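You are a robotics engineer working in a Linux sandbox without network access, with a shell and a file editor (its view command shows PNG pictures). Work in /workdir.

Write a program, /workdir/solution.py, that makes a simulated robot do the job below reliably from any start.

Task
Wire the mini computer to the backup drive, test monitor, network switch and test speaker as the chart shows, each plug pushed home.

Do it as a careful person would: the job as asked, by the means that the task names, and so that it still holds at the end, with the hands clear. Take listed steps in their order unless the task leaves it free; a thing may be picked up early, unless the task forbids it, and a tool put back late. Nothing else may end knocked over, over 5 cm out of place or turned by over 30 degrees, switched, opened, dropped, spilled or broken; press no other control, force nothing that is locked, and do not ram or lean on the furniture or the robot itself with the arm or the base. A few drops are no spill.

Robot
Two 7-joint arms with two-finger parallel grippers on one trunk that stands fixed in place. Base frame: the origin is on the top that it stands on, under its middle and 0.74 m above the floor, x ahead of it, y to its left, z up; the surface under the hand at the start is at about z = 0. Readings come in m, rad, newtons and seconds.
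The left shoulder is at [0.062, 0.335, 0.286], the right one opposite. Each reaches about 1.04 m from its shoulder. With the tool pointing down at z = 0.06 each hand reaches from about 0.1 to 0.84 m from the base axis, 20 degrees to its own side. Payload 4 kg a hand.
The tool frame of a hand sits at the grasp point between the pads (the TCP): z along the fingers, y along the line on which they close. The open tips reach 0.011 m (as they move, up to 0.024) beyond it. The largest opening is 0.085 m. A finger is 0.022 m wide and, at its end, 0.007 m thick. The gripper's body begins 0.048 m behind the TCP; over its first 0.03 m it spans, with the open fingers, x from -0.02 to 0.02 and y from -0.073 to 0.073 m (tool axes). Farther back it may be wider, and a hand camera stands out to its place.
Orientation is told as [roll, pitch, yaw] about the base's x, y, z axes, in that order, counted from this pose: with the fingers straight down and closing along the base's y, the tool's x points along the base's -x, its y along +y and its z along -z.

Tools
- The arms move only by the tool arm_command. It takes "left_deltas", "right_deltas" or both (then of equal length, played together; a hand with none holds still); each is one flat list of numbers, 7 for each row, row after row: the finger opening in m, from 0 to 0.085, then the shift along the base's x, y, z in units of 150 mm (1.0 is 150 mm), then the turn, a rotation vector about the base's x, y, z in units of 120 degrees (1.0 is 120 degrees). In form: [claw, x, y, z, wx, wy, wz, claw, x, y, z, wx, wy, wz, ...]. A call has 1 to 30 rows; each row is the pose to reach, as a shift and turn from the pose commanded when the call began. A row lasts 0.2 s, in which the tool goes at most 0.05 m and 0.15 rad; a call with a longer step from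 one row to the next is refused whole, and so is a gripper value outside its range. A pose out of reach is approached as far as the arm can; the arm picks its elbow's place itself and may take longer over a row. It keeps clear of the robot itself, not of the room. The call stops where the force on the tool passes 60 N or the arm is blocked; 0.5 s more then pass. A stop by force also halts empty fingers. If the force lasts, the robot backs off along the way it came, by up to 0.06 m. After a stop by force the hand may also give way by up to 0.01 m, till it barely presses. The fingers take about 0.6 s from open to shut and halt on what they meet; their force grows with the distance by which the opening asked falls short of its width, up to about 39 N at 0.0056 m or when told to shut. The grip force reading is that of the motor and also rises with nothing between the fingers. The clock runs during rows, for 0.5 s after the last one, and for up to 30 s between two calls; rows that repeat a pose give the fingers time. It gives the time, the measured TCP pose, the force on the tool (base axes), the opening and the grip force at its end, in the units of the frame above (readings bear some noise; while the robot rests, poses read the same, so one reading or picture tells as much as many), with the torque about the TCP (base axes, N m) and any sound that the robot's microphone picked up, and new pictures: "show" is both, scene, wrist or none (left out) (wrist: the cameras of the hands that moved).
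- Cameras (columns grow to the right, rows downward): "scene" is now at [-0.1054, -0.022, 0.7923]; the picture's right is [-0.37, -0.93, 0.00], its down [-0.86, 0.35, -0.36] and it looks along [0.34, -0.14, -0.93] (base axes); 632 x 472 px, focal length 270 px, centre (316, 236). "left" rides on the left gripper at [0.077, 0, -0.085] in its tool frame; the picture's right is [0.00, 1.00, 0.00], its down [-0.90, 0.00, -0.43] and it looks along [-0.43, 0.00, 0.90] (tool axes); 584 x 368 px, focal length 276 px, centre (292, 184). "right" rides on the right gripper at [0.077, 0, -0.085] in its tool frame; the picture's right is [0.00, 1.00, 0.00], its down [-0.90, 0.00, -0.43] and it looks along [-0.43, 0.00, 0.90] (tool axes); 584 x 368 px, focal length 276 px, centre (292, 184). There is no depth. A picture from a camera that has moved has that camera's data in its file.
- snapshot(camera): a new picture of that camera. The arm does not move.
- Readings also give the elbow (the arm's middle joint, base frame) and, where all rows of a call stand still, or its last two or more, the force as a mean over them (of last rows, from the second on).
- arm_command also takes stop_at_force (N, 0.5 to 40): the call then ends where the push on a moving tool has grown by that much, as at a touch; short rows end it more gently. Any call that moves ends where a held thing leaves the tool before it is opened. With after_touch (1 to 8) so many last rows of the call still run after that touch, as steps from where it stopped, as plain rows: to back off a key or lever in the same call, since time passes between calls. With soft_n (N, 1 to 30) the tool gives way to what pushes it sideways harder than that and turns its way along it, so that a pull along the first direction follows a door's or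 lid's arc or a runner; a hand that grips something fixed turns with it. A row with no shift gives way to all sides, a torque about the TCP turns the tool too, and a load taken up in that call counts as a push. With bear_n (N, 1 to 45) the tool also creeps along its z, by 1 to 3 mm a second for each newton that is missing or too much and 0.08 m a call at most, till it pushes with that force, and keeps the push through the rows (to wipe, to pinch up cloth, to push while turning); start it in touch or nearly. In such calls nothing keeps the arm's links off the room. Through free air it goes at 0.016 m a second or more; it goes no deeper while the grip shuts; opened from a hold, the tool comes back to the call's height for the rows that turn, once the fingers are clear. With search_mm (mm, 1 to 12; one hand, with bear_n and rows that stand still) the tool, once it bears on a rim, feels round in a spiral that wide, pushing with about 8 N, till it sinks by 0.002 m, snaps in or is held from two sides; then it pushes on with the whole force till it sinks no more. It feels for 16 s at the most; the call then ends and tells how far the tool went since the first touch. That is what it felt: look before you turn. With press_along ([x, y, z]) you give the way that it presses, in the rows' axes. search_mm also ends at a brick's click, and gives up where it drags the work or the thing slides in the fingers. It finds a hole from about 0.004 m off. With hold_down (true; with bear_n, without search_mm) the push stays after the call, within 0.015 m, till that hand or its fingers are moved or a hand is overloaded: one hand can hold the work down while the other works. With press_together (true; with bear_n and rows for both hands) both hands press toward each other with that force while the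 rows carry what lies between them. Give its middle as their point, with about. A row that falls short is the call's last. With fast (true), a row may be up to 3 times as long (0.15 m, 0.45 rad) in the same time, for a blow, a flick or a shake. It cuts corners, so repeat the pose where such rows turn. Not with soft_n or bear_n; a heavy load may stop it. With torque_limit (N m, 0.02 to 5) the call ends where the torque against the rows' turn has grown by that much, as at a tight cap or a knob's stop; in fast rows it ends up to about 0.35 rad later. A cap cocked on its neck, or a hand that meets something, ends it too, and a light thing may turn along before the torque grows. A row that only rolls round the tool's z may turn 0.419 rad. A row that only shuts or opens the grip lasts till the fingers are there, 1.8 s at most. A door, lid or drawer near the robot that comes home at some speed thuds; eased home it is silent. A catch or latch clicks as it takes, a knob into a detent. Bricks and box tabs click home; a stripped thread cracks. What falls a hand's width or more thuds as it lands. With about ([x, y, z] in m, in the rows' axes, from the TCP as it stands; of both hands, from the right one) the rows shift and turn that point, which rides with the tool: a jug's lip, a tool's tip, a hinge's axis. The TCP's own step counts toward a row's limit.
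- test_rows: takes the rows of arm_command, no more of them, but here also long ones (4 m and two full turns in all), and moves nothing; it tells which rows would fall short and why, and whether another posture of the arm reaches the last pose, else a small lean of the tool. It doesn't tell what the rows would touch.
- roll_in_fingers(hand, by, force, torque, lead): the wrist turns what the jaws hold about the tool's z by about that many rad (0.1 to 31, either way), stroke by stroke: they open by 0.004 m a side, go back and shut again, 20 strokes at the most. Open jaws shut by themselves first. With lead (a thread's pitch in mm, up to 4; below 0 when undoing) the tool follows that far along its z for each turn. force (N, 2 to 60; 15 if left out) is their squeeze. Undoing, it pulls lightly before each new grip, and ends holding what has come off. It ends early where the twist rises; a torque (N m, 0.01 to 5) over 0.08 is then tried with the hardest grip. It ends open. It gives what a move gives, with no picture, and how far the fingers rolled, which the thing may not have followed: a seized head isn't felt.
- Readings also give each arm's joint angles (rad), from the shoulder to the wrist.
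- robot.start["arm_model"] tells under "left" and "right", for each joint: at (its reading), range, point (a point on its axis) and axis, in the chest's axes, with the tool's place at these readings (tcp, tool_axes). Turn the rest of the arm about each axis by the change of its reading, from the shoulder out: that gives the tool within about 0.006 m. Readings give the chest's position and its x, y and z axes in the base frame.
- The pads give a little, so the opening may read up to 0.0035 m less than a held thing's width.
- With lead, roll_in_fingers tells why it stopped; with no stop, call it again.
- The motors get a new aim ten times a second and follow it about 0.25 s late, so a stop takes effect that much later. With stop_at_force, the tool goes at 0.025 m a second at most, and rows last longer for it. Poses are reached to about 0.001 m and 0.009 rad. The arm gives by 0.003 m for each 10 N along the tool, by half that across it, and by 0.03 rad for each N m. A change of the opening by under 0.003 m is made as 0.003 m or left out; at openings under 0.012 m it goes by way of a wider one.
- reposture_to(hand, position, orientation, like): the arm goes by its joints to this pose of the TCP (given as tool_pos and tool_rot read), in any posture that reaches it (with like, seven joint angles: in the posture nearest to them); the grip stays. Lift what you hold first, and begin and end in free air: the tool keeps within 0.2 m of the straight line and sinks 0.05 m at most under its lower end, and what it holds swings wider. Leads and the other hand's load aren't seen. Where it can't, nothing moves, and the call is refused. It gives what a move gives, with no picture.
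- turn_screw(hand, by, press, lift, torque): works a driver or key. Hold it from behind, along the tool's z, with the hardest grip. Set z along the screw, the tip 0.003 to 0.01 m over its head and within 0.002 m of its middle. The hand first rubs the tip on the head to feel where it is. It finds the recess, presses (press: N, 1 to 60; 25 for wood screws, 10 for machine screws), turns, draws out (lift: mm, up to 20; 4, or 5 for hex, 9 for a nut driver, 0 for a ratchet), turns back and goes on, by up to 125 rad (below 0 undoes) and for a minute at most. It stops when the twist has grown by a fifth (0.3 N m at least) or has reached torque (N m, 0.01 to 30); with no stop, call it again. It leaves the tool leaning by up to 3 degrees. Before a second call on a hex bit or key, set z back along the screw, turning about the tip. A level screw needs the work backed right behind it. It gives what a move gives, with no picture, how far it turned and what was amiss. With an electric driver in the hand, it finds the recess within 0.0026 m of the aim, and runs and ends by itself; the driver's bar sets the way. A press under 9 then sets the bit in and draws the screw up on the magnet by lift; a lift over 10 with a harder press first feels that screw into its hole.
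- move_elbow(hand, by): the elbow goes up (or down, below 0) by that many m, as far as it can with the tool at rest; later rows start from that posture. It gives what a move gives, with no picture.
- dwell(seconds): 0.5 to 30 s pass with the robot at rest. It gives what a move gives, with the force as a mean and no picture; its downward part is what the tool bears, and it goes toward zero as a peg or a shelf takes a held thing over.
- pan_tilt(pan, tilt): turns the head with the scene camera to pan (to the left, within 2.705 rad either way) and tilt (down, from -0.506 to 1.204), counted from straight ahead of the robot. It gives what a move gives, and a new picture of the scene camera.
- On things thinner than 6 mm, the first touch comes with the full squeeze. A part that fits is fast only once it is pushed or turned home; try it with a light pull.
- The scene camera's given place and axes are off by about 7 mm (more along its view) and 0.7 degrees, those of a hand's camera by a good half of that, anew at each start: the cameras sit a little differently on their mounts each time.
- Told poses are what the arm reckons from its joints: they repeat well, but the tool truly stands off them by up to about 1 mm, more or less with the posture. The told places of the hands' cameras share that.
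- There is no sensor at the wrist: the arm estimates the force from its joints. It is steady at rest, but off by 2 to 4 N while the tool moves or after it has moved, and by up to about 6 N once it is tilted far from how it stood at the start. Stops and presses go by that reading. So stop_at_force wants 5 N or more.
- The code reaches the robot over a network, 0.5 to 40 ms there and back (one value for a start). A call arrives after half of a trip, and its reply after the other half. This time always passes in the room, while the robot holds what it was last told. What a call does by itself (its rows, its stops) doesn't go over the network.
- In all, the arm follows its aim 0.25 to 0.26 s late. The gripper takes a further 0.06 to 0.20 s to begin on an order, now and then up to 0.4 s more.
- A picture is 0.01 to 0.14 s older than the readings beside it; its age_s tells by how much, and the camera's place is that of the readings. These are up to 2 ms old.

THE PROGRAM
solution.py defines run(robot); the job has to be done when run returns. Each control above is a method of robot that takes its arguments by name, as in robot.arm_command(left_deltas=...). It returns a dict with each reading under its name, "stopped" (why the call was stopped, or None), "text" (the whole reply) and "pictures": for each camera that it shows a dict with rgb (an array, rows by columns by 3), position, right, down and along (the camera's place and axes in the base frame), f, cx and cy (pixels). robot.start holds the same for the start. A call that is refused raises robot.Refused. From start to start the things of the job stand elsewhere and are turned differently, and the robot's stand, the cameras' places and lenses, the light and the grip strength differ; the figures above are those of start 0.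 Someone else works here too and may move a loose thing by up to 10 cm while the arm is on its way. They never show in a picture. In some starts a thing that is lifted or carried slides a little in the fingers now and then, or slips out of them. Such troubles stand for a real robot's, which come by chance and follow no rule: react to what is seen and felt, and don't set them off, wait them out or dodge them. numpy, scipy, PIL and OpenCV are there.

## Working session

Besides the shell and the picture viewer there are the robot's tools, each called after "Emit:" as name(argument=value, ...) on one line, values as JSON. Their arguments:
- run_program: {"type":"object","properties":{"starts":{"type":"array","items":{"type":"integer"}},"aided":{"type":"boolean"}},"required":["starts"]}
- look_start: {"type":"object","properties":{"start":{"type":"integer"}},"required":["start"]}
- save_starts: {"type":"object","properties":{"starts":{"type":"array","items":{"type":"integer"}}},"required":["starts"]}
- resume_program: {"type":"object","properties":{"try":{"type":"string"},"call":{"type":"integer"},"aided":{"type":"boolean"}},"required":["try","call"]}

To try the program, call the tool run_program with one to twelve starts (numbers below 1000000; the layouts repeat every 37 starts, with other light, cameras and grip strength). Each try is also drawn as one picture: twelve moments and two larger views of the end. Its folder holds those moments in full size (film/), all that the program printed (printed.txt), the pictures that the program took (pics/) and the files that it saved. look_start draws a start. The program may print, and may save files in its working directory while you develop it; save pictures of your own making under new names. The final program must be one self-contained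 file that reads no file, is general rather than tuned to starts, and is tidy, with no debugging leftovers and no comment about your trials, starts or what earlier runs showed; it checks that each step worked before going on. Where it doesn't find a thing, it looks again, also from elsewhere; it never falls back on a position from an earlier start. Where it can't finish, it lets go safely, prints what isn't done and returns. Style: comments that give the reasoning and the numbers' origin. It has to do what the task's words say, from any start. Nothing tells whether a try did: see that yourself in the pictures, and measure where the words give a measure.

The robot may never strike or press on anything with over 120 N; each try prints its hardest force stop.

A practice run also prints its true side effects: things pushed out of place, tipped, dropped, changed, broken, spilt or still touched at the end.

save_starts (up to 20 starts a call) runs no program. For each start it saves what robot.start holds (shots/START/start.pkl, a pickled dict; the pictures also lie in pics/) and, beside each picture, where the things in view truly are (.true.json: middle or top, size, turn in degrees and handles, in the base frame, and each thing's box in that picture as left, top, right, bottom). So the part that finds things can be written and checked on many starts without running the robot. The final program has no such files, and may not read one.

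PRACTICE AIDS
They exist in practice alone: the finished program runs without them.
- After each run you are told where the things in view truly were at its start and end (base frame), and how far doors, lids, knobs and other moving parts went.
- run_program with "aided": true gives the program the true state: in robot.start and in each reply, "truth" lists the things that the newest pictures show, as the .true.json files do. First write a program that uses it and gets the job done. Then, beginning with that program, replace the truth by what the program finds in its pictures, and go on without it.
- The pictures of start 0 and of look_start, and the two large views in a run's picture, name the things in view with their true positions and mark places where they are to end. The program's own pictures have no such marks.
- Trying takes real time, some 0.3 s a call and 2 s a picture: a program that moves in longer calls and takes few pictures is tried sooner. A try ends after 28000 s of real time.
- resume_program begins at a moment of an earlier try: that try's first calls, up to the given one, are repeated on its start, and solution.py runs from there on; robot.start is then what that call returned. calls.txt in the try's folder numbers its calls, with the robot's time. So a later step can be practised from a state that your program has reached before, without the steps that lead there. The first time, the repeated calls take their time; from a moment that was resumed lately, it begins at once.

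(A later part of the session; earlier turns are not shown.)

```bash
cd /workdir && cat src/10*.py src/20*.py src/30*.py
```

```text
"""Wires the mini computer to the drive, the monitor, the switch and the speaker as the chart shows.

1. Each hand camera is calibrated on its own finger pads, as a socket forgives little over a millimetre.
2. The devices are found by the print on their fronts, and the chart is read.
3. A device stands loose, so it is first set against the rail behind it, which then takes the push.
4. The plugs are found by their colours. Those that lie in another lead's way are moved aside.
5. A plug is picked up, measured in the fingers, and pushed straight in till it is heard to snap home.
6. At the end every plug is looked at once more, and any that stands out is pushed again.

A step that does not work raises a Setback; the next try begins with a fresh look.
"""
import collections
import contextlib
import copy
import functools
import itertools
import operator

import cv2
import numpy as np
from scipy import ndimage, optimize, spatial
from scipy.spatial.transform import Rotation

inv = np.linalg.inv
first = operator.itemgetter(0)


class Setback(Exception):
    """A step did not work; the caller looks again and tries anew."""


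# ---------------------------------------------------------------- geometry
# Lengths are in m, angles in degrees, poses are 4 x 4 matrices. A plug's frame
# sits in the middle of its body's front, x along the tip and z up. A socket's
# frame is that of a plug pushed home in it. A device's frame lies on the table
# under the middle of its front, x into the device.

def pose(x=0.0, y=0.0, z=0.0, yaw=0.0, lean=0.0, roll=0.0):
    """Positive lean lifts the x axis, so that a hanging hand points ahead."""
    result = np.eye(4)
    result[:3, :3] = Rotation.from_euler("ZXY", [yaw, roll, -lean], degrees=True).as_matrix()
    result[:3, 3] = x, y, z
    return result


DOWN = np.diag([-1.0, 1.0, -1.0, 1.0])  # the tool's axes with the fingers straight down


def pitched(pivot, lean):
    return pivot @ pose(lean=lean) @ inv(pivot)


def place(frame, points):
    return np.asarray(points) @ frame[:3, :3].T + frame[:3, 3]


def heading(frame):
    return np.degrees(np.arctan2(frame[1, 0], frame[0, 0]))


def pitch(frame):
    return np.degrees(np.arcsin(frame[2, 0]))


def distance(a, b):
    return np.linalg.norm(a[:3, 3] - b[:3, 3])


def turn_between(a, b):
    return Rotation.from_matrix(b[:3, :3] @ a[:3, :3].T).as_rotvec()


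def at_height(frame, z):
    result = frame.copy()
    result[2, 3] = z
    return result


def through(stops, step, turn_step=0.13):
    """Poses on straight lines through the stops, at most step (m) and turn_step (rad) apart."""
    way = stops[:1]
    for a, b in zip(stops, stops[1:]):
        turn = turn_between(a, b)
        count = int(max(distance(a, b) / step, np.linalg.norm(turn) / turn_step)) + 1
        shares = np.arange(1, count + 1)[:, None] / count
        poses = np.tile(np.eye(4), (count, 1, 1))
        poses[:, :3, :3] = Rotation.from_rotvec(shares * turn).as_matrix() @ a[:3, :3]
        poses[:, :3, 3] = a[:3, 3] + shares * (b[:3, 3] - a[:3, 3])
        way += list(poses)
    return way


def box(xs, ys, zs):
    return np.array(list(itertools.product(xs, ys, zs)))


def minimize(cost, steps, tolerance):
    """The values near zero at which cost is least, and that cost; steps are the first ones tried."""
    simplex = np.r_[np.zeros((1, len(steps))), np.diag(steps)]
    fit = optimize.minimize(cost, simplex[0], method="Nelder-Mead",
                            options={"initial_simplex": simplex, "xatol": tolerance, "fatol": 1e-3})
    return fit.x, fit.fun


# -------------------------------------------------------------------- arms
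# Link lengths, shoulder and joint ranges as robot.start["arm_model"] gives them.
UPPER_ARM, FOREARM, WRIST_TO_TCP = 0.421, 0.3143, 0.3095
SHOULDER = np.array([0.06, 0.33, 0.286])
JOINT_RANGE = np.array([3.05, 2.2, 3.05, np.inf, 3.05, 2.04, 3.05])
WRIST_REACH = 0.248, 0.725     # from the shoulder: elbow folded, elbow straight
SWIVELS = np.radians(np.arange(-70, 71, 5))
MIRROR = {"left": 1, "right": -1}
OPEN = 0.085
FINGERTIP = 0.024              # how far the nearly shut fingers reach beyond the TCP


def spare_reach(side, tools):
    """How far the wrist is inside the shell that it can reach, for a tool pose or an array of them."""
    wrists = tools[..., :3, 3] - WRIST_TO_TCP * tools[..., :3, 2]
    reach = np.linalg.norm(wrists - SHOULDER * [1, MIRROR[side], 1], axis=-1)
    return np.minimum(reach - WRIST_REACH[0], WRIST_REACH[1] - reach)


def arm_points(side, tool):
    """The shoulder, the elbow at each swivel round the line from there to the wrist, and the wrist."""
    shoulder = SHOULDER * [1, MIRROR[side], 1]
    wrist = tool[:3, 3] - WRIST_TO_TCP * tool[:3, 2]
    reach = np.linalg.norm(wrist - shoulder)
    axis = (wrist - shoulder) / reach
    sideways = np.array([-axis[1], axis[0], 0]) / np.hypot(*axis[:2])
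    outward = np.outer(np.cos(SWIVELS), np.cross(axis, sideways)) + np.outer(np.sin(SWIVELS), sideways)
    along = min((UPPER_ARM ** 2 - FOREARM ** 2 + reach ** 2) / (2 * reach), UPPER_ARM)
    return shoulder, shoulder + along * axis + np.sqrt(UPPER_ARM ** 2 - along ** 2) * outward, wrist


def postures(side, tool):
    """Joint angles that reach a tool pose, and a cost for each set of them.

    There are four sets for each swivel: shoulder and wrist each bent this way or that.
    """
    mirror = MIRROR[side]
    shoulder, elbow, wrist = arm_points(side, tool)
    upper, fore = (elbow - shoulder) / UPPER_ARM, (wrist - elbow) / FOREARM
    hinge = np.cross(upper, fore)
    hinge /= np.linalg.norm(hinge, axis=1)[:, None]

    def link(direction):
        return Rotation.from_matrix(np.stack([np.cross(hinge, direction), hinge, direction], axis=2))

    def both_ways(angles):
        return angles, angles * [1, -1, 1] - np.pi * np.sign(angles) * [1, 0, 1]

    flange = Rotation.from_matrix(tool[:3, :3] * [-1, -1, 1])
    shoulders = both_ways(link(upper).as_euler("ZYZ"))
    wrists = both_ways((link(fore).inv() * flange).as_euler("ZYZ"))
    bend = np.arccos((upper * fore).sum(1))
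    joints = np.vstack([np.c_[s, bend, w] for s in shoulders for w in wrists])
    joints *= [-mirror, 1, mirror, 1, mirror, 1, mirror]
    margin = (JOINT_RANGE - np.abs(joints)).min(1)
    # Best is an upright elbow, an untwisted arm, and room to every limit.
    cost = np.tile(4 * SWIVELS ** 2, 4) + 0.05 * (joints[:, 2] ** 2 + joints[:, 4] ** 2)
    cost += 20 * np.clip(0.45 - margin, 0, None) ** 2 + 2 * np.exp(-spare_reach(side, tool) / 0.012)
    # A wall may stand close by on the left: the elbow keeps to its shoulder's line or the hand's.
    by_wall = np.tile(elbow[:, 1] > max(SHOULDER[1] + 0.03, tool[1, 3] + 0.05), 4)
    allowed = (margin > 0.1) & ~by_wall
    return joints[allowed], cost[allowed]


def route(hand, stops):
    """The cost of going straight from stop to stop, and the posture to begin in.

    The last joint cannot turn through the back of its range, so the first
    posture decides whether the rest of the way can be gone.
    """
    way = through(stops, 0.05, 0.25)
    if spare_reach(hand.side, np.array(way)).min() < 0:
        return np.inf, hand.joints
    later, total = postures(hand.side, way[-1])
    for tool in way[-2::-1]:
        joints, cost = postures(hand.side, tool)
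        jump = np.abs(joints[:, None] - later[None]).max(2)
        cost += (total + np.where(jump < 0.8, 2 * jump ** 2, np.inf)).min(1, initial=np.inf)
        later, total = joints[cost < np.inf], cost[cost < np.inf]
    total = total / len(way) + 0.03 * np.abs(later - hand.joints).max(1)
    # Bending the wrist the other way would swing the hand too wide.
    return min(((cost, joints) for cost, joints in zip(total, later) if joints[5] > 0),
               key=first, default=(np.inf, hand.joints))


def hull(opening):
    """Points on the outside of a hand, in its tool frame."""
    half = opening / 2
    sections = [  # from z, to z, least x, most x, half width
        (FINGERTIP, -0.01, -0.011, 0.011, half + 0.009),
        (-0.01, -0.02, -0.0135, 0.0135, half + 0.02),
        (-0.02, -0.078, -0.02, 0.02, 0.06 + half / 3),
        (-0.081, -0.3, -0.056, 0.056, 0.056),       # the base and the wrist, as felt against an edge
        (-0.07, -0.11, 0.05, 0.1, 0.045)]           # the camera
    return np.array([point for z0, z1, x0, x1, y in sections for point in itertools.product(
        (x0, x1), np.linspace(-y, y, 5), np.linspace(z0, z1, int((z0 - z1) / 0.012) + 2))])


class Hand:
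    """One arm, with its readings and the pose that it was last told."""

    def __init__(self, robot, side):
        self.robot, self.side = robot, side
        self.mount = None    # the camera in the tool frame, once it has been measured
        self._read(robot.start)
        self.told, self.told_opening = self.at, OPEN

    def _read(self, reply):
        self.reply = reply
        self.at = np.eye(4)
        self.at[:3, :3] = Rotation.from_euler("xyz", reply[self.side + "_tool_rot"]).as_matrix() @ DOWN[:3, :3]
        self.at[:3, 3] = reply[self.side + "_tool_pos"]
        self.force = np.array(reply[self.side + "_ft_force"])
        self.opening = reply[self.side + "_opening"]
        self.joints = np.array(reply[self.side + "_joint angles"])

    def _rows(self, way):
        return {self.side + "_deltas": [float(value) for tool in way for value in (
            self.told_opening, *(tool[:3, 3] - self.told[:3, 3]) / 0.15,
            *turn_between(self.told, tool) / np.radians(120))]}

    def move(self, *stops, opening=None, step=0.04, rest=0, look=False, **guard):
        """Goes straight through the stops and rests for some rows; tells whether it arrived."""
        if opening is not None:
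            self.told_opening = min(opening, OPEN)
        stops = [self.told, *stops]
        way = through(stops, step)[1:] + stops[-1:] * rest
        for done in range(0, len(way), 30):
            part = way[done:done + 30]
            show = {"show": "wrist"} if look and done + 30 >= len(way) else {}
            self._read(self.robot.arm_command(**self._rows(part), **show, **guard))
            if self.reply["stopped"] or "out of reach" in self.reply["text"]:
                self.told = self.at    # the robot, too, goes on from where it got
                return False
            self.told = part[-1]
        return True

    def go(self, *stops, **options):
        if not self.move(*stops, **options):
            raise Setback(f"the {self.side} arm was stopped on its way")

    def reposture(self, tool, joints):
        """Goes to a pose in free air, in the posture nearest to these joint angles."""
        ahead = pose(0.45, 0.2 * MIRROR[self.side], 0.35) @ DOWN      # a way round the arm's own base
        for stops in ([tool], [ahead, tool]):
            with contextlib.suppress(self.robot.Refused):
                for stop in stops:
                    angles = Rotation.from_matrix((stop @ DOWN)[:3, :3]).as_euler("xyz")
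                    self._read(self.robot.reposture_to(hand=self.side, position=stop[:3, 3].tolist(),
                                                       orientation=angles.tolist(), like=joints.tolist()))
                    self.told = self.at if self.reply["stopped"] else stop
                return
        self.go(tool)       # in the present posture, then


# ------------------------------------------------------ the things of the job
# Sizes as measured in close pictures of the hand cameras.
# A lead is stiff and keeps the shape of a U, whose bottom lies a depth behind the bodies' fronts.
# Its tint is the mix of red, green and blue that sets it off from grey.
Lead = collections.namedtuple("Lead", "width height tip tip_width tip_height depth tint")
LEADS = {"white": Lead(0.017, 0.011, 0.009, 0.012, 0.0045, 0.1, (0.6, 0.6, 0.6)),
         "red": Lead(0.021, 0.012, 0.009, 0.014, 0.0045, 0.14, (1, -0.5, -0.5)),
         "yellow": Lead(0.014, 0.013, 0.013, 0.0117, 0.008, 0.1, (0.5, 0.5, -1)),
         "green": Lead(0.011, 0.011, 0.014, 0.0035, 0.0035, 0.14, (-0.5, 1, -0.5))}
BODY = 0.030            # length of every plug's body
CABLE = 0.004           # thickness of every cable
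SOCKET_HEIGHT, LABEL_HEIGHT, NAME_HEIGHT = 0.036, 0.052, 0.011

# A socket: its lead, its place to the left of the front's middle, its label's type size.
Socket = collections.namedtuple("Socket", "lead left type_size")
# A device: the name on its front with its type size, +1 for light print and -1 for dark,
# its sockets by label, and its solid parts as (front, back, width, top).
Device = collections.namedtuple("Device", "name type_size ink sockets boxes")
DEVICES = {
    "computer": Device("MINI COMPUTER", 0.0107, -1, {
        "USB 1": Socket("white", 0.094, 0.0091), "USB 2": Socket("white", 0.062, 0.0091),
        "VIDEO": Socket("red", 0.022, 0.0086), "OUT": Socket("green", -0.018, 0.0108),
        "MIC": Socket("green", -0.050, 0.0108), "LAN": Socket("yellow", -0.088, 0.0108)},
        [(0, 0.12, 0.232, 0.064)]),
    "drive": Device("BACKUP DRIVE", 0.0077, 1, {"USB": Socket("white", 0, 0.0108)},
                    [(0, 0.12, 0.072, 0.11)]),
    "monitor": Device("TEST MONITOR", 0.0108, 1, {"VIDEO": Socket("red", 0, 0.0086)},
                      [(0, 0.12, 0.164, 0.062), (0.07, 0.12, 0.2, 0.202)]),
    "switch": Device("NETWORK SWITCH", 0.0093, 1, {
        str(n + 1): Socket("yellow", 0.048 - 0.032 * n, 0.0108) for n in range(4)},
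        [(0, 0.12, 0.132, 0.062)]),
    "speaker": Device("TEST SPEAKER", 0.0102, 1, {"IN": Socket("green", 0, 0.0108)},
                      [(0, 0.12, 0.092, 0.15)])}


class End(collections.namedtuple("End", "device label")):
    """A socket that is to take one end of a lead."""

    @property
    def colour(self):
        return DEVICES[self.device].sockets[self.label].lead
```

```bash
cd /workdir && cat src/60*.py src/70*.py src/80*.py
```

```text
# ----------------------------------------------------- moving about the bench
SAFE_HEIGHT = 0.27   # the monitor is 0.2 high, and a change of posture may sink by 0.05
TOUCH = 14           # N: low moves stop at this, well above the 6 N by which the reading may err
# With a wall to its left, the left arm waits high enough for the right one to work under it.
PARKED = {"left": pose(0.48, 0.28, 0.62, lean=45) @ pose(yaw=35) @ DOWN,
          "right": pose(0.12, -0.85, 0.42, yaw=-45) @ DOWN}


@functools.lru_cache(None)
def robot_around(side):
    """Points along the middle of what a working hand must keep off: the bases, the head's post, the parked arm."""
    other = "right" if side == "left" else "left"
    shoulder, elbows, wrist = arm_points(other, PARKED[other])
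    lines = [((x, y, 0), (x, y, top)) for x, y, top in ((0.06, 0.33, 0.29), (0.06, -0.33, 0.29), (-0.02, 0, 0.8))]
    lines += itertools.pairwise([shoulder, elbows[len(elbows) // 2], wrist, PARKED[other][:3, 3]])
    return spatial.KDTree(np.concatenate([np.linspace(a, b, 30) for a, b in lines]))


def way_down(hand, tool):
    """From safe height, nearer to the arm's own side where it reaches well, down to a pose."""
    top = at_height(tool, max(SAFE_HEIGHT, tool[2, 3]))
    top[:2, 3] += 0.3 * ([0.32, 0.15 * MIRROR[hand.side]] - top[:2, 3])
    return [top, at_height(tool, max(0.16, tool[2, 3])), tool]


def cheapest(options, cost):
    """The (cost, option) with the least sum of its own penalty and cost(option); infinite if none will do."""
    best = np.inf, None
    for penalty, option in sorted(options, key=first):
        if penalty >= best[0]:
            break
        total = penalty + cost(option)
        if total < best[0]:
            best = total, option
    return best


class Bench:
    """The two hands, of which one works while the other stands aside, and the devices found."""

    def __init__(self, robot):
        self.robot = robot
        self.hands = [Hand(robot, side) for side in MIRROR]
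        self.devices = {}       # their poses by name
        self.seated = set()     # the ends whose plugs are in their sockets
        self.home = set()       # those of them that are pushed home
        self.parked = set()

    def socket(self, end):
        return self.devices[end.device] @ pose(0, DEVICES[end.device].sockets[end.label].left, SOCKET_HEIGHT)

    def solids(self):
        """What stands in a hand's way, as a frame on the table with front, back, width and top."""
        for name, frame in self.devices.items():
            for solid in DEVICES[name].boxes:
                yield frame, *solid
        for end in self.home:
            yield at_height(self.socket(end), 0), -BODY - 0.012, 0, LEADS[end.colour].width, SOCKET_HEIGHT + 0.007

    def in_solid(self, points, margin):
        for frame, front, back, width, top in self.solids():
            x, y, z = place(inv(frame), points).T
            if np.any((x > front - margin) & (x < back) & (np.abs(y) < width / 2 + margin) & (z < top + margin)):
                return True
        return False

    def collides(self, hand, stops, opening):
        outside = hull(opening)
        points = np.concatenate([place(tool, outside) for tool in through(stops, 0.03, 0.2)])
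        if self.in_solid(points, 0.001):
            return True
        gaps, _ = robot_around(hand.side).query(points, distance_upper_bound=0.065)     # its parts' radius is 0.05
        return gaps.min() < np.inf

    def can_stand(self, hand, tool, opening):
        return spare_reach(hand.side, tool) > 0 and not self.collides(hand, [tool], opening)

    def cost(self, hand, stops, opening, in_touch=()):
        """How awkward it is to come down to the first stop and go on through the others."""
        stops = way_down(hand, stops[0]) + stops[1:]
        cost = route(hand, stops + list(in_touch))[0]
        if cost == np.inf or self.collides(hand, stops, opening):
            return np.inf
        return cost + 0.2 * (hand in self.parked)

    def rise(self, hand):
        """Lifts a hand above the devices: only there may its arm swing into another posture."""
        for aside in (pose(), pose(-0.03, 0.06 * MIRROR[hand.side]), pose(-0.03, -0.06 * MIRROR[hand.side])):
            if hand.told[2, 3] < SAFE_HEIGHT - 0.02:
                hand.move(*(aside @ stop for stop in way_down(hand, hand.told)[1::-1]))
        if hand.told[2, 3] < SAFE_HEIGHT - 0.02:
            raise Setback(f"the {hand.side} arm cannot rise")

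    def park(self, hand):
        if hand not in self.parked:
            self.rise(hand)
            hand.reposture(PARKED[hand.side], route(hand, [PARKED[hand.side]])[1])
            self.parked.add(hand)

    def bring(self, hand, stops, opening):
        """Brings an empty hand to the first stop, in a posture that suits the others too, and looks."""
        for other in self.hands:
            if other is not hand:
                self.park(other)
        self.parked.discard(hand)
        self.rise(hand)
        down = way_down(hand, stops[0])
        hand.reposture(down[0], route(hand, down + stops[1:])[1])
        hand.go(down[1], opening=opening)
        hand.go(down[2], rest=2, look=True, stop_at_force=TOUCH)
        return View(hand)

    def look_at(self, target, lean, depth):
        """A view with the target in its middle, that far from an open hand's camera."""
        middle = pose(*CAMERA_PLACE + depth * CAMERA_AXIS)
        options = [((less / 12) ** 2 + (roll / 20) ** 2,
                    (hand, [target @ pose(lean=lean - less, roll=roll) @ DOWN @ inv(middle)], OPEN))
                   for hand in self.hands for less in (0, 10, 20, 30) for roll in (0, -15, 15, -30, 30)]
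        _, best = cheapest(options, lambda option: self.cost(*option))
        if best is None:
            raise Setback("no hand can look there")
        return self.bring(*best)

    def calibrate(self, hand):
        """Measures the camera's mount, with the hand leant back so that only the table is behind its pads."""
        views = []
        for x, y in itertools.product((0.24, 0.21, 0.27), (0.06, 0.10, 0.14)):
            tool = pose(x, y * MIRROR[hand.side], 0.09, lean=-25) @ DOWN
            if views:
                hand.go(tool, rest=2, look=True)
            views.append(View(hand) if views else self.bring(hand, [tool], OPEN))
            hand.mount = fit_mount(views) if len(views) > 1 else None
            if hand.mount is not None:
                return
        raise Setback(f"the {hand.side} camera does not show the pads clearly")


# ----------------------------------------------------------- ways to hold a plug
CARRY_HEIGHT = 0.075    # of a carried plug: the fingertips pass over plugs that are in their sockets
HOVER = 0.06            # from this far above its grip a hand sees a plug clear of its fingers
APPROACH = 0.015        # from this far before the socket, it shows between the fingers
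ON_CABLE = 0.055        # this far behind a body's front, the pads have the bare cable between them


def on_socket(frame):
    """Whether a plug's pose is at the height of the sockets rather than on the table."""
    return frame[2, 3] > SOCKET_HEIGHT / 2


class Grip(collections.namedtuple("Grip", "hand colour lean back clearance gap")):
    """The pads' middle is back from the body's front; the fingertips keep a clearance to the table
    and come down a gap away from the body."""

    @property
    def tool(self):
        """The tool's pose in the plug's frame."""
        lean = np.radians(self.lean)
        # The fingertips are 22 mm wide, with corners rounded by 4 mm.
        below_axis = LEADS[self.colour].height / 2 - self.clearance - 0.007 * abs(np.sin(lean))
        return pose(-self.back, lean=self.lean) @ DOWN @ pose(z=below_axis / np.cos(lean) - FINGERTIP)

    @property
    def opening(self):
        return LEADS[self.colour].width + 2 * self.gap

    def crowding(self, plug, covered):
        """How many cables' worth of the covered table points (1 mm apart) lie in the fingers' way."""
        x, y, _ = place(inv(plug), covered).T
        swept = (np.abs(x + self.back) < 0.013) & (np.abs(y) < self.opening / 2 + 0.009)
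        # High fingertips pass over cables that lie on the table, but not over hanging ones or over plugs.
        return swept.sum() / 50 * (0.3 if self.clearance > 0.004 else 1) + 2 * np.any(covered[swept, 2] > CABLE)


def grips(hand, colour, start, target, by_cable):
    """The grips worth trying on a way, each with a penalty for how far it is from the best one."""
    if by_cable:
        choices = range(-40, 41, 10), (ON_CABLE,), (0.001,)
    elif on_socket(start) or on_socket(target):
        # The pads stay behind the body's front, and reach as far below its axis as they can.
        choices = range(-10, 31, 5), (0.020, 0.025, 0.015), (-0.003 if on_socket(start) else 0.001,)
    else:
        choices = range(-40, 41, 10), (0.015, 0.024, 0.006), (0.001, 0.0052)
    for lean, back, clearance, gap in itertools.product(*choices, (0.007, 0.0035)):
        penalty = ((lean - 7) / 22) ** 2 + 0.3 * (back != choices[1][0]) + 0.5 * (clearance > 0.001)
        yield penalty + 0.3 * (gap < 0.007), Grip(hand, colour, lean, back, clearance, gap)


class Leg(collections.namedtuple("Leg", "grip start target detour")):
    """A plug's way from one pose to another in one grip; the detour keeps it off the devices."""

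    @property
    def way(self):
        """The plug's stops: it leaves backwards, as it may touch a device, and enters a socket straight."""
        last = [self.target]
        if on_socket(self.target):
            if on_socket(self.start):
                return [self.start, self.target]
            last.insert(0, self.target @ pose(-LEADS[self.grip.colour].tip - APPROACH))
        high = [at_height(pose(-0.012) @ self.start, CARRY_HEIGHT), at_height(last[0], CARRY_HEIGHT)]
        if self.detour:
            high[1:1] = [pose(-self.detour) @ frame for frame in high]
        return [self.start, *high, *last]


def tool_stops(legs):
    """The tool's stops from above the plug to the end of the last leg."""
    stops = [frame @ leg.grip.tool for leg in legs for frame in leg.way]
    return [pose(z=HOVER) @ stops[0], *stops]


# ------------------------------------------------------------ finding things
FOUND_FRONT = 0.45      # a front matches by 0.6 or more, other print by 0.3 at most
FOUND_PLUG = 0.55       # a plug in full sight matches by 0.65 or more, a bend of cable by 0.4
TABLE, TABLE_REACH = pose(0.25, -0.08), 600     # the square (mm) of table that is mapped


class Lookout(Bench):
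    """Keeps track of the devices, the loose plugs and the cables."""

    def __init__(self, robot):
        super().__init__(robot)
        self.ends = []
        self.loose = {colour: [] for colour in LEADS}
        self.cover = {colour: np.zeros((2 * TABLE_REACH + 1,) * 2, bool) for colour in LEADS}   # where leads lie

    def hide_seated(self, view):
        for end in self.seated:
            view.hide(place(self.socket(end), np.r_[body_corners(end.colour), root_corners()]))

    def without_leads(self, view):
        """The view with seated plugs and coloured cables left out, to match a front in."""
        shares = colour_maps(view)
        coloured = np.maximum.reduce([shares["red"], shares["yellow"], shares["green"]]) > 0.4
        view = copy.copy(view)
        view.free = view.free * ~ndimage.binary_dilation(coloured, iterations=2)
        self.hide_seated(view)
        return view

    def hide_devices(self, view):
        """Leaves the devices and their plugs out of a view, to find loose plugs in."""
        for name, frame in self.devices.items():
            for front, back, width, top in DEVICES[name].boxes:
                view.hide(place(frame, box((front - 0.002, back + 0.1), (-width / 2 - 0.004, width / 2 + 0.004),
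                                           (0, top + 0.003))))
        self.hide_seated(view)

    def find_devices(self, names):
        """Looks along the row until these fronts are found; later rounds look from elsewhere."""
        rounds = [(0.37, 20, 0.26, (0.22, 0.0, -0.2, -0.42)), (0.33, 10, 0.3, (-0.5, -0.3, -0.1, 0.1, 0.3)),
                  (0.42, 25, 0.3, (0.35, 0.15, -0.05, -0.25, -0.45))]
        matches = dict.fromkeys(names, 0)
        for x, lean, depth, ys in rounds:
            for y in ys:
                unsure = [name for name in names if matches[name] < 0.6]
                if not unsure:
                    return
                with contextlib.suppress(Setback):
                    view = self.without_leads(self.look_at(pose(x, y, 0.03), lean, depth))
                    for name in unsure:
                        frame, match, share = search_front(view, name, pose(x, y), 0.08, 0.2, 18)
                        if match > FOUND_FRONT and share > 0.5 and match * share > matches[name]:
                            self.devices[name], matches[name] = frame, match * share
            if all(matches.values()):
                return
        raise Setback("not found: " + ", ".join(name for name in names if not matches[name]))

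    def survey(self, name):
        """Measures a device's pose from close by; looks for it anew if it is gone from there."""
        for lean in (20, 10, 25):
            view = self.look_at(self.devices[name] @ pose(-0.01, 0, 0.03), lean, 0.22)
            frame, match, share = search_front(self.without_leads(view), name, self.devices[name], 0.015, 0.02, 9)
            if match > FOUND_FRONT and share > 0.25:
                self.devices[name] = frame
                return view
            self.find_devices([name])
        raise Setback(f"the {name}'s front cannot be made out")

    def read_chart(self):
        """Reads the chart behind the computer. The leads' kinds leave three things open:
        which USB socket, which audio socket and which port of the switch."""
        for left, depth in itertools.product((-0.045, 0.06, -0.15, 0.17, -0.26), (0.36, 0.44)):
            view = self.look_at(pose(*self.devices["computer"][:2, 3] + [0.25, left], 0.17), 35, depth)
            usb, audio, port = (read_choice(view, "USB ", "12"), read_choice(view, "", ("OUT", "MIC")),
                                read_choice(view, "SWITCH: ", "1234"))
            if usb and audio and port:
                self.ends = [End("computer", "USB " + usb), End("drive", "USB"),
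                             End("computer", "VIDEO"), End("monitor", "VIDEO"),
                             End("computer", "LAN"), End("switch", port),
                             End("computer", audio), End("speaker", "IN")]
                return
        raise Setback("the chart cannot be read")

    def gap(self, view, end):
        """How far a plug stands out of its socket, or infinity if there is none in it."""
        share = colour_maps(view)[end.colour]
        gaps = np.arange(-0.002, LEADS[end.colour].tip, 0.00025)
        matches = [plug_match(view, share, end.colour, self.socket(end) @ pose(-gap)) for gap in gaps]
        # Before a dark front a colour spreads by a pixel and a half; white fades into a light one.
        seeming = -0.0005 if end.colour == "white" else 0.0013 * (DEVICES[end.device].ink > 0)
        return gaps[np.argmax(matches)] + seeming if max(matches) > 0.3 else np.inf

    def on_table(self, frame):
        """Whether a place lies before the row of devices, rather than on the next table."""
        ys = [device[1, 3] for device in self.devices.values()]
        return min(ys) - 0.18 < frame[1, 3] < max(ys) + 0.2

    def missing(self, colour):
        return 2 - sum(end.colour == colour for end in self.seated)

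    def scan(self, target, lean=-15, least=FOUND_PLUG):
        """Looks down on a place and notes the loose plugs and the cables round it."""
        view = self.look_at(at_height(target, 0), lean, 0.27)
        self.hide_devices(view)
        shares = colour_maps(view)
        sight = table_map(view, view.free, TABLE, 0.004, TABLE_REACH) > 0.9
        for colour, share in shares.items():
            self.cover[colour][sight] = table_map(view, share, TABLE, 0.004, TABLE_REACH)[sight] > 0.6
            found = [frame for frame, match in find_plugs(view, share, colour, target, 170)
                     if match > least and self.on_table(frame)]
            unseen = [frame for frame in self.loose[colour]
                      if all(distance(frame, new) > 0.025 for new in found) and distance(frame, target) > 0.1]
            self.loose[colour] = (found + unseen)[:self.missing(colour)]

    def covered(self, colours):
        """The table points, 1 mm apart, on which these leads lie."""
        rows, columns = np.nonzero(np.any([self.cover[colour] for colour in colours], axis=0))
        return np.c_[columns - TABLE_REACH, rows - TABLE_REACH, 0 * rows] / 1000 + TABLE[:3, 3]

    def sweep(self, colours):
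        """Looks all over the table, from several sides, until the loose plugs of these colours are known."""
        ys = [device[1, 3] for device in self.devices.values()]
        rounds = [(0.29, -15, FOUND_PLUG), (0.33, 10, FOUND_PLUG), (0.18, -25, FOUND_PLUG), (0.28, -5, 0.42)]
        for number, (x, lean, least) in enumerate(rounds):
            for y in np.linspace(min(ys) + 0.03, max(ys) - 0.03, 4 + number % 2)[::1 if number % 2 == 0 else -1]:
                if all(len(self.loose[colour]) == self.missing(colour) for colour in colours):
                    return
                with contextlib.suppress(Setback):
                    self.scan(pose(x, y), lean, least)
        if any(len(self.loose[colour]) < self.missing(colour) for colour in colours):
            raise Setback("a plug is nowhere to be seen")

    def plug_for(self, end):
        """Of a lead's loose plugs, the left one goes to the left socket."""
        ends = sorted((other for other in self.ends if other.colour == end.colour and other not in self.seated),
                      key=lambda other: self.socket(other)[1, 3])
        return sorted(self.loose[end.colour], key=lambda frame: frame[1, 3])[ends.index(end)]

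    def locate(self, end):
        """The plug for an end, freshly seen from straight above."""
        for _ in range(3):
            self.sweep([end.colour])
            expected = self.plug_for(end)
            self.scan(pose(*(expected @ pose(-BODY / 2))[:2, 3]))
            self.sweep([end.colour])
            if distance(self.plug_for(end), expected) < 0.04:
                break
        return self.plug_for(end)
```

```bash
cd /workdir && cat src/40*.py src/50*.py; cat mk.sh lg.sh sm.sh build.py harness.py probes.py exp_hook.py ed.py
```

```text
# ----------------------------------------------------------------- pictures
CAMERA_PLACE = np.array([0.077, 0.0, -0.085])   # in the tool frame
CAMERA_AXIS = np.array([-0.43, 0.0, 0.903])


def blur(image, sigma):
    return cv2.GaussianBlur(image, (0, 0), sigma)


def nudge(values):
    """The small motion given by three shifts and a rotation vector."""
    result = np.eye(4)
    result[:3, :3] = Rotation.from_rotvec(values[3:]).as_matrix()
    result[:3, 3] = values[:3]
    return result


class View:
    """The picture that a hand has just taken, and where its camera was."""

    def __init__(self, hand):
        picture = hand.reply["pictures"][hand.side]
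        self.tool = hand.at
        if hand.mount is None:
            self.camera = np.eye(4)
            self.camera[:3] = np.c_[picture["right"], picture["down"], picture["along"], picture["position"]]
        else:
            self.camera = self.tool @ hand.mount
        # A pixel's middle lies half a pixel beyond its index.
        self.lens = np.array([[picture["f"], 0, picture["cx"] - 0.5],
                              [0, picture["f"], picture["cy"] - 0.5], [0, 0, 1]])
        self.rgb = np.asarray(picture["rgb"], np.float32)
        self.grey = self.rgb.mean(2)
        self.free = np.ones_like(self.grey)     # 0 where the hand hides the scene
        half = hand.opening / 2
        tip = FINGERTIP - 0.013 * (hand.opening / OPEN) ** 2.7    # the fingers shorten as they open
        pad = [(0.011, half, tip), (0.011, half + 0.008, tip), (0.011, half, tip - 0.04),
               (0.011, half + 0.013, tip - 0.02), (0.011, half + 0.013, tip - 0.04)]
        inner_link = [(0.0195, half + y, tip - 0.041) for y in (0.002, 0.013)] + [
            (0.0195, y, -0.078) for y in (0.006, 0.022)]
        outer_link = [(0.0135, half + 0.002, tip - 0.036), (0.007, half + 0.036, tip - 0.047),
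                      (0.007, 0.067 + half / 6, -0.075), (0.007, 0.02, -0.078)]
        for part, side in itertools.product((pad, inner_link, outer_link), (1, -1)):
            self.hide(place(self.tool, np.r_[part, np.multiply(part, [-1, 1, 1])] * [1, side, 1]))

    def hide(self, corners):
        """Marks what lies behind the convex solid with these corners, with a pixel to spare."""
        outline = cv2.convexHull(np.round(self.pixels(corners)).astype(np.int32))
        cv2.fillConvexPoly(self.free, outline, 0)
        cv2.polylines(self.free, [outline], True, 0, 2)

    def pixels(self, points):
        seen = place(inv(self.camera), points) @ self.lens.T
        return seen[..., :2] / np.maximum(seen[..., 2:], 0.005)

    def flatten(self, image, frame, corner, right, down, shape):
        """A plane seen square on: its first pixel and its pixel steps are given in a frame."""
        plane = (inv(self.camera) @ frame)[:3] @ np.c_[[*right, 0], [*down, 0], [*corner, 1]]
        return cv2.warpPerspective(image, self.lens @ plane, (shape[1], shape[0]),
                                   flags=cv2.INTER_LINEAR | cv2.WARP_INVERSE_MAP)


def sample(image, pixels):
    flat = pixels.astype(np.float32).reshape(-1, pixels.shape[-2], 2)
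    return cv2.remap(image, flat, None, cv2.INTER_LINEAR).reshape(pixels.shape[:-1] + image.shape[2:])


def pad_edges():
    """Points on edges of the wide open pads, the edges' directions, and the way to the background."""
    edges = [((-0.0104, 0.0426, -0.022), (-0.0104, 0.0426, 0.005), (-1, -1, 0), 16),
             ((-0.005, 0.0426, 0.011), (0.005, 0.0426, 0.011), (0, -1, 0), 12),
             ((0.0097, 0.0438, 0.0097), (0.0097, 0.049, 0.0097), (0, 0, 1), 6)]
    rows = [np.array([point, np.subtract(b, a), out]) * [1, side, 1]
            for side in (1, -1) for a, b, out, count in edges for point in np.linspace(a, b, count)]
    return np.transpose(rows, (1, 0, 2))


def fit_mount(views):
    """The camera's pose in the tool frame, from the black pads against the table, or None.

    The told place is off by up to 9 mm, more than a socket forgives. Fitted to the
    pads, the camera is right just where the plugs are held. In the mean of
    several views the pads stay sharp and what lies behind them fades.
    """
    points, along, out = pad_edges()
    told, lens = inv(views[0].tool) @ views[0].camera, views[0].lens
    shade = np.mean([view.grey for view in views], axis=0)

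    def pixels(error, spots=points):
        seen = place(inv(told @ nudge(error)), spots) @ lens.T
        return seen[:, :2] / seen[:, 2:]

    error = np.zeros(6)
    normal = (pixels(error, points + 0.01 * along) - pixels(error))[:, ::-1] * [1, -1]
    normal *= np.sign(((pixels(error, points + 0.001 * out) - pixels(error)) * normal).sum(1))[:, None]
    normal /= np.linalg.norm(normal, axis=1)[:, None]

    def rise(image, at, span):
        return sample(image, at + span * normal) - sample(image, at - span * normal)

    # First a search over the whole range of the mount, then a fit to the edges themselves.
    shifts = np.array(list(itertools.product(np.arange(-0.014, 0.0141, 0.001), repeat=3)))
    seen = (place(inv(told), points) - shifts[:, None]) @ lens.T
    error[:3] = shifts[rise(np.log(shade + 10), seen[..., :2] / seen[..., 2:], 2.0).sum(1).argmax()]
    for reach in (4, 3, 3):
        steps = np.arange(-reach, reach, 0.1)[:, None]
        slope = rise(shade, pixels(error) + steps[..., None] * normal, 0.7)
        weight = np.clip(slope - 0.6 * slope.max(0), 0, None) + 1e-9
        edge = pixels(error) + normal * ((weight * steps).sum(0) / weight.sum(0))[:, None]
        # Edges scatter by 0.2 pixel; the mount's turn is known to about 0.005 rad.
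        fit = optimize.least_squares(
            lambda e: np.r_[((pixels(e) - edge) * normal).sum(1) / 0.2, e[3:] / 0.005],
            error, x_scale=0.001, loss="cauchy")
        error = fit.x
    return told @ nudge(error) if np.mean(np.abs(fit.fun) < 2) > 0.85 else None


# ---------------------------------------------------------------- the plugs
PIVOT = pose(-0.004)    # a held plug's front stays at its height while a cable lifts its rear or weighs it down


def body_corners(colour):
    lead = LEADS[colour]
    return box((-BODY, 0), (-lead.width / 2, lead.width / 2), (-lead.height / 2, lead.height / 2))


def colour_maps(view):
    """For each lead, how much each pixel has its colour, from 0 to 1."""
    soft = blur(view.rgb, 0.6)
    # Nearly all that is in sight is grey, which tells the camera's colour cast.
    cast = np.median((soft / (soft.mean(2, keepdims=True) + 1))[view.grey > np.median(view.grey)], axis=0)
    red, green, blue = np.moveaxis(soft / cast, 2, 0)
    brightest = np.maximum.reduce([red, green, blue]) + 8
    # White shows only against the table next to it, which lies in the same shadow.
    table = cv2.medianBlur(np.where(view.free > 0, view.grey, np.median(view.grey)).astype(np.uint8), 91)
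    strengths = {"red": ((red - green - np.abs(green - blue)) / brightest, 0.4),
                 "yellow": ((np.minimum(red, green) - blue) / brightest, 0.35),
                 "green": ((green - np.maximum(red, blue)) / brightest, 0.3),
                 "white": (np.minimum.reduce([red, green, blue]) / (table + 5.0) - 1, 0.25)}
    # Scaled to the strongest pixel near by, but to no less than a weak plug, an edge lies at 0.5.
    return {colour: (view.free * np.clip(strength / np.maximum(
        0.9 * cv2.dilate(strength, np.ones((9, 9))), weak), 0, 1)).astype(np.float32)
        for colour, (strength, weak) in strengths.items()}


def root_corners():
    """The cone, 8 mm thick at the body and 5 mm at its end, in which the cable leaves a plug."""
    turns = np.linspace(0, 2 * np.pi, 8, endpoint=False)
    return np.array([(x, radius * np.cos(turn), radius * np.sin(turn))
                     for x, radius in ((-BODY, 0.004), (-BODY - 0.012, 0.0025)) for turn in turns])


def beyond_outline(corners, pixels):
    """How far pixels lie outside the convex outline round these corners; below 0 inside it."""
    outline = cv2.convexHull(corners.astype(np.float32))[:, 0]
    sides = np.roll(outline, -1, axis=0) - outline
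    normals = sides[:, ::-1] * [1, -1] / np.linalg.norm(sides, axis=1)[:, None]
    return (pixels @ normals.T - (outline * normals).sum(1)).max(-1)


def plug_match(view, share, colour, frame):
    """How well a patch of colour fills a plug's outline there and stops at it: 1 at best."""
    corners = body_corners(colour)
    if colour == "white":      # only its top is lighter than the table
        corners = corners[corners[:, 2] > 0]
    body, root = view.pixels(place(frame, corners)), view.pixels(place(frame, root_corners()))
    low, high = np.r_[body, root].min(0).astype(int) - 6, np.r_[body, root].max(0).astype(int) + 7
    grid = np.dstack(np.meshgrid(np.arange(low[0], high[0]), np.arange(low[1], high[1])))
    outside = np.minimum(beyond_outline(body, grid), beyond_outline(root, grid))
    inner = np.clip(0.5 - outside / 1.5, 0, 1)
    around = np.clip(5 - outside, 0, 1) - inner
    # Where the rim is out of sight, the patch may well go on.
    seen = sample(share, grid)
    spilt = seen + 1 - sample(view.free, grid)
    return (seen * inner).sum() / inner.sum() - (spilt * around).sum() / around.sum()


def fit_lying(view, share, colour, frame):
    """Refines the pose of a plug that lies on the table; gives the pose and the match."""
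    def moved(values):
        return frame @ pose(values[0] / 1000 - BODY / 2, values[1] / 1000, yaw=values[2]) @ pose(BODY / 2)

    values, cost = minimize(lambda v: -plug_match(view, share, colour, moved(v)), [1.5, 1.5, 5], 0.1)
    return moved(values), -cost


@functools.lru_cache(None)
def body_from_above(colour, yaw):
    """Weights on a 1 mm grid: for a plug's body, against what is round it."""
    rows, columns = np.mgrid[-24:25, -24:25] * 0.001
    along, across, _ = np.moveaxis(place(pose(yaw=-yaw), np.dstack([columns, rows, 0 * rows])), 2, 0)
    outside = np.maximum(np.abs(along) - BODY / 2, np.abs(across) - LEADS[colour].width / 2)
    body, around = outside < 0, (outside > 0.001) & (outside < 0.006)
    return (body / body.sum() - around / around.sum()).astype(np.float32)


def table_map(view, image, middle, z, reach):
    """A square of the level plane at height z on a 1 mm grid; columns go along x, rows along y."""
    return view.flatten(image, middle, (-reach / 1000, -reach / 1000, z - middle[2, 3]),
                        (0.001, 0, 0), (0, 0.001, 0), (2 * reach + 1, 2 * reach + 1))


def cable_behind(view, share, frame):
    """How much of the first 25 mm behind a plug has its colour: that tells its rear from its tip."""
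    spots = box(-BODY - np.linspace(0.004, 0.025, 8), np.linspace(-0.005, 0.005, 11), [0]).reshape(8, 11, 3)
    return sample(share, view.pixels(place(frame, spots))).max(1).mean()


def find_plugs(view, share, colour, around, reach):
    """The plugs of a colour that lie within reach (mm) of a place, as (pose, match), best first."""
    z = LEADS[colour].height / 2
    middle = pose(*around[:2, 3], z)
    flat = table_map(view, share, middle, 2 * z if colour == "white" else z, reach + 36)
    thick = blur(flat, 4)[36:-36, 36:-36]      # bodies stay strong in it, cables fade
    found = []
    while thick.max() > 0.55 and len(found) < 12:
        row, column = np.unravel_index(thick.argmax(), thick.shape)
        cv2.circle(thick, (int(column), int(row)), 16, 0, -1)
        patch = flat[row:row + 73, column:column + 73]
        yaws = range(-90, 90, 10)
        scores = np.array([cv2.matchTemplate(patch, body_from_above(colour, yaw), cv2.TM_CCORR) for yaw in yaws])
        turn, dy, dx = np.unravel_index(scores.argmax(), scores.shape)
        guess = middle @ pose((column + dx - 12 - reach) / 1000, (row + dy - 12 - reach) / 1000,
                              yaw=yaws[turn]) @ pose(BODY / 2)
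        ends = [fit_lying(view, share, colour, end) for end in (guess, guess @ pose(-BODY, yaw=180))]
        found.append(max(ends, key=lambda fit: fit[1] + 0.2 * cable_behind(view, share, fit[0])))
    plugs = []
    for frame, match in sorted(found, key=lambda item: -item[1]):
        centre = frame @ pose(-BODY / 2)
        if all(distance(centre, other @ pose(-BODY / 2)) > 0.012 for other, _ in plugs):
            plugs.append((frame, match))
    return plugs


def slide_in_fingers(view, colour, held):
    """How far a plug between the fingers lies ahead of its supposed pose in the tool frame, and how it is pitched.

    Three edges show: the body's upper front and lower rear edges as changes of
    colour, the latter only beside the cable, and the upper rear edge as a glint.
    """
    lead = LEADS[colour]
    slope = np.gradient(np.log(blur(view.rgb, 0.7) + 40), axis=0)     # towards the tip
    tint, light = slope @ np.float32(lead.tint), slope.mean(2)
    # A white rear in shadow passes for the table and would seem raised; but that lead lies lowest.
    shifts, leans = np.arange(-0.02, 0.014, 0.00025), np.arange(-5 if colour == "white" else -24, 24.1, 0.5)
    turns = [pitched(PIVOT, lean) for lean in leans]

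    def along_edge(image, x, side, across):
        edge = box([x], np.multiply(across, lead.width), [side * lead.height / 2])
        points = np.array([place(turn, edge) for turn in turns])[:, None] + np.outer(shifts, [1, 0, 0])[:, None]
        strength = sample(image, view.pixels(place(view.tool @ held, points))).mean(2)
        return ndimage.gaussian_filter1d(np.clip(strength, 0, None), 2, axis=1)

    # The glint may be lost on either of its sides, and the lower edge of white altogether.
    middle, beside = np.linspace(-0.3, 0.3, 7), [-0.42, -0.38, -0.34, 0.34, 0.38, 0.42]
    glint = along_edge(-light, -BODY, 1, middle) + along_edge(light, -BODY - 0.0012, 1, middle)
    rear = along_edge(tint, -BODY + 0.0006, -1, beside) + 0.03 * (colour == "white")
    match = np.cbrt(along_edge(-tint, 0, 1, middle) * np.clip(glint + 0.015, 0, 0.1) * rear)
    if match.max() < 0.03:      # a plug gives 0.055 or more
        raise Setback("the plug does not show between the fingers")
    match /= 1 + (leans[:, None] / 45) ** 2 + (shifts / 0.025) ** 2     # small slides are the likelier
    # Seen from far behind, shift and pitch look much alike, so the shift is that of a level plug.
    return shifts[match[leans == 0].argmax()], leans[match.max(1).argmax()]


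python3 build.py src/[1-8]*.py "$@" probes.py harness.py && python3 -c "import solution"
grep -v "^#" runs/$1/out.txt | grep -v "^SCAN\|^SURVEY\|^GAP.*inf" | sed 's/ l-0.0 r0.0//g; s/ l0.0 r0.0//g' | cut -c1-${2:-200}
# one line per start: order, peaks, setbacks
for d in runs/$1_start*; do python3 - $d <<'P'
import sys,re
N={"('computer', 'USB 2')":'W',"('drive', 'USB')":'W2',"('computer', 'VIDEO')":'R',"('monitor', 'VIDEO')":'R2',"('computer', 'LAN')":'Y',"('switch', '3')":'Y2',"('computer', 'OUT')":'G',"('speaker', 'IN')":'G2'}
s=sys.argv[1].split('start')[1]+':';n=''
for l in open(sys.argv[1]+'/out.txt'):
    if l[0]=='#':
        n=l.split()[0]
        if 'passed its limit' in l:s+=' !60N'+n
        if 'thud' in l:s+=' !thud'+n
        if 'REFUSED' in l:s+=' !refused'+n
    e=[v for k,v in N.items() if k in l]
    if l.startswith('PLAN'):s+=' '+e[0]+('l' if ' left ' in l else 'r')+('+' if l.count("', 0")>1 else '')+('' if '36.0 |' in l else '>')
    if l.startswith('MOVE'):s+=' [%s %s]'%(e[0],' '.join(re.findall(r'\([-\d]+ [-\d]+ y[-\d]+\)',l))+n)
    if l.startswith('PRESS'):s+='/'+('' if 'SNAP' in l else 'no')+re.search(r'peak (-?\d+)',l)[1]
    if l.startswith('SETBACK'):s+=' {'+l[8:-1][:40]+n+'}'
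    if l.startswith('Traceback'):s+=' CRASH'
    if l.startswith('cpu'):s+=' '+l.strip()
print(s)
P
done
import sys,glob
parts=sys.argv[1:]
open('solution.py','w').write(''.join(open(p).read() for p in parts))

# ======================================================= dev harness (not in the final program)
import pickle as _pickle, time as _time, traceback as _tb
_OUT=open('out.txt','w');_LOG=[]
np.set_printoptions(precision=4,suppress=True,linewidth=220)
def note(*a):print(*a,file=_OUT,flush=True)
def _ps(T):
    e=Rotation.from_matrix(T[:3,:3]).as_euler('ZXY',degrees=True)
    return '(%.1f %.1f %.1f | y%.1f l%.1f r%.1f)'%(*(T[:3,3]*1000),e[0],-e[2],e[1])
class _Rec:
    def __init__(s,robot):
        s._r=robot;s.start=robot.start;s.Refused=robot.Refused;s.n=0;s._keep('start',{},robot.start)
    def _keep(s,name,kw,rep):
        r={k:v for k,v in rep.items() if k!='pictures'}
        r['pictures']={c:dict(p,rgb=cv2.imencode('.png',np.ascontiguousarray(p['rgb']))[1]) for c,p in (rep.get('pictures') or {}).items()}
        _LOG.append((s.n,name,kw,r))
    def __getattr__(s,name):
        f=getattr(s._r,name)
        def g(**kw):
            s.n+=1
            try:rep=f(**kw)
            except s.Refused as e:
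                note('#%d'%s.n,name,'REFUSED',e);raise
            s._keep(name,kw,rep)
            side=kw.get('hand') or ('left' if 'left_deltas' in kw else 'right')
            known=('stops so far','time_s','left_','right_','chest','head','truth','left joints','right joints')
            extra=[l[:260] for l in rep['text'].split('\n') if l and not l.startswith(known)]
            if side+'_tool_pos' in rep:
                T=np.eye(4);T[:3,:3]=Rotation.from_euler('xyz',rep[side+'_tool_rot']).as_matrix();T[:3,3]=rep[side+'_tool_pos']
                note('#%d'%s.n,name[:3],side[0],'t%.0f'%rep['time_s'],_ps(T),'F',np.round(rep[side+'_ft_force'],1),'o%.1f'%(rep[side+'_opening']*1000),'q',np.round(rep[side+'_joint angles'],1),'ey%.2f'%rep[side+'_elbow'][1],'PIC' if rep.get('pictures') else '',*extra)
            else:note('#%d'%s.n,name,*extra)
            return rep
        return g
_run=run
def run(robot):
    global REC
    REC=_Rec(robot);t=_time.process_time()
    try:_run(REC)
    except Exception:
        note(_tb.format_exc());print(_tb.format_exc()[-400:])
    finally:
        note('cpu %.0f'%(_time.process_time()-t))
        _pickle.dump(_LOG,open('log.pkl','wb'))
# ======================================================= dev probes (not in the final program)
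def _tag(cls,name,fn):
    f=getattr(cls,name)
    def g(self,*a,**k):
        n=len(_LOG);r=f(self,*a,**k);fn(self,r,n,*a,**k);return r
    setattr(cls,name,g)
def _cal(self,r,n,hand):
    for e in _LOG[n:]:
        if e[3]['pictures']:e[3]['tag']='cal'
def _truth(colour,T):
    "true plug nearest to T, in T's frame"
    P=[pose(*t['centre'],yaw=t['yaw']+90,lean=t.get('tilt',90)-90)@pose(.015-LEADS[colour].tip/2) for t in _LOG[-1][3].get('truth',[]) if t['name']==colour+' plug' and 'yaw' in t]
    return 'true '+_ps(inv(T)@min(P,key=lambda p:distance(p,T))) if P else ''
def _tdev(name,T):
    return ['true '+_ps(inv(T)@pose(*t['centre'][:2],yaw=t['yaw']+90)@pose(-.06)) for t in _LOG[-1][3].get('truth',[]) if name in t['name'] and 'yaw' in t]
def _s(T):return '(%.0f %.0f y%.0f)'%(*(T[:2,3]*1000),heading(T))
def _press(s,r,n,hand,held,so,tip,aim):
    out=[];F0=None
    for e in _LOG[n:]:
        h=Hand.__new__(Hand);h.side=hand.side;h._read(e[3])
        if F0 is None:F0=h.force;continue
        p=(inv(so)@h.at@held)[:3,3]*1000;F=(h.force-F0)@so[:3,:3]
        out.append('%.1f:%.0f'%(p[0],-F[0]))
    note('PRESS',np.array(aim)*1000,'SNAP' if r[1]=='home' else 'NO '+r[1],'peak',max(int(o.split(':')[1]) for o in out),p.round(1),F.round(0),' '.join(out))
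_tag(Bench,'calibrate',_cal)
_tag(Lookout,'scan',lambda s,r,n,*a,**k:(_LOG[-1][3].update(tag='scan',devices=dict(s.devices),seated=[tuple(e) for e in s.seated]),note('SCAN',{c[0]:[_s(f) for f in v] for c,v in s.loose.items()})))
_tag(Lookout,'survey',lambda s,r,n,name:(_LOG[-1][3].update(tag='survey',device=name,frame=s.devices[name],seated=[tuple(e) for e in s.seated]),note('SURVEY',name,_ps(s.devices[name]),*_tdev(name,s.devices[name]))))
_tag(Lookout,'gap',lambda s,r,n,view,end:note('GAP',tuple(end),'%.2f'%(r*1000),_truth(end.colour,s.socket(end))))
_tag(Planner,'plan',lambda s,r,n,end,plug:note('PLAN',tuple(end),r[0].grip.hand.side,*[(tuple(l.grip)[2:],_s(l.start),_ps(l.target),l.detour) for l in r],'cpu %.0f'%_time.process_time()))
_tag(Wiring,'grasp',lambda s,r,n,grip,*a:(_LOG[-1][3].update(tag='grip',held=r,colour=grip.colour),note('HELD',_ps(grip.tool@r),_truth(grip.colour,grip.hand.at@r))))
def _carry(s,r,n,leg,held):
    for e in _LOG[n:]:
        if e[3]['pictures']:e[3].update(tag='carried',held=held,colour=leg.grip.colour)
    if on_socket(leg.target):note('CARRIED',_truth(leg.grip.colour,leg.grip.hand.at@held))
_tag(Wiring,'carry',_carry)
_tag(Wiring,'press',_press)
_fh=slide_in_fingers
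def slide_in_fingers(*a):
    r=_fh(*a);note('SHIFT %.1f PITCH %.1f'%(r[0]*1000,r[1]));return r
_tag(Lookout,'read_chart',lambda s,r,n:(_LOG[-1][3].update(tag='chart'),note('CHART',[e.label for e in s.ends])))
_tag(Lookout,'find_devices',lambda s,r,n,names:note('DEV',{n:_s(f) for n,f in s.devices.items()}))
_print=print
def print(*a,**k):
    if k or not str(a[0]).startswith('Setback'):_print(*a,**k)
    else:note('SETBACK',*a[1:])
_tag(Planner,'shift',lambda s,r,n,end,plug:note('MOVE',tuple(end),'%.1f'%r[0],*([r[1].grip.hand.side,tuple(r[1].grip)[2:],_s(plug),_s(r[1].target)] if r[1] else [])))

def run(robot):
    h=Hand(robot,'right');h.told_opening=h.opening;start=h.at;F0=h.force.copy()
    for z in np.arange(0.02,0.24,0.02):
        ok=h.move(pose(z=z)@start,rest=2,look=round(z*100)%4==0,stop_at_force=7)
        note('Z',z,ok,(h.force-F0).round(1))
        if not ok:break
    h.move(rest=2,look=True);robot.snapshot(camera='scene')
    note('REST',(h.force-F0).round(1))
    h.move(pose(z=-0.02)@h.told,rest=2);note('DOWN',(h.force-F0).round(1))
    h.move(opening=OPEN,rest=4,look=True);note('OPEN',(h.force-F0).round(1))
    ok=h.move(at_height(h.told,0.27),rest=2,look=True,stop_at_force=7);note('UP',ok,(h.force-F0).round(1))
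def sub(fn,a,b):
    fn=fn if fn.endswith('.py') and '/' in fn or fn in('probes.py','harness.py') else __import__('glob').glob('src/%s*'%fn)[0]
    s=open(fn).read();assert s.count(a)==1,(fn,a,s.count(a));open(fn,'w').write(s.replace(a,b))
```

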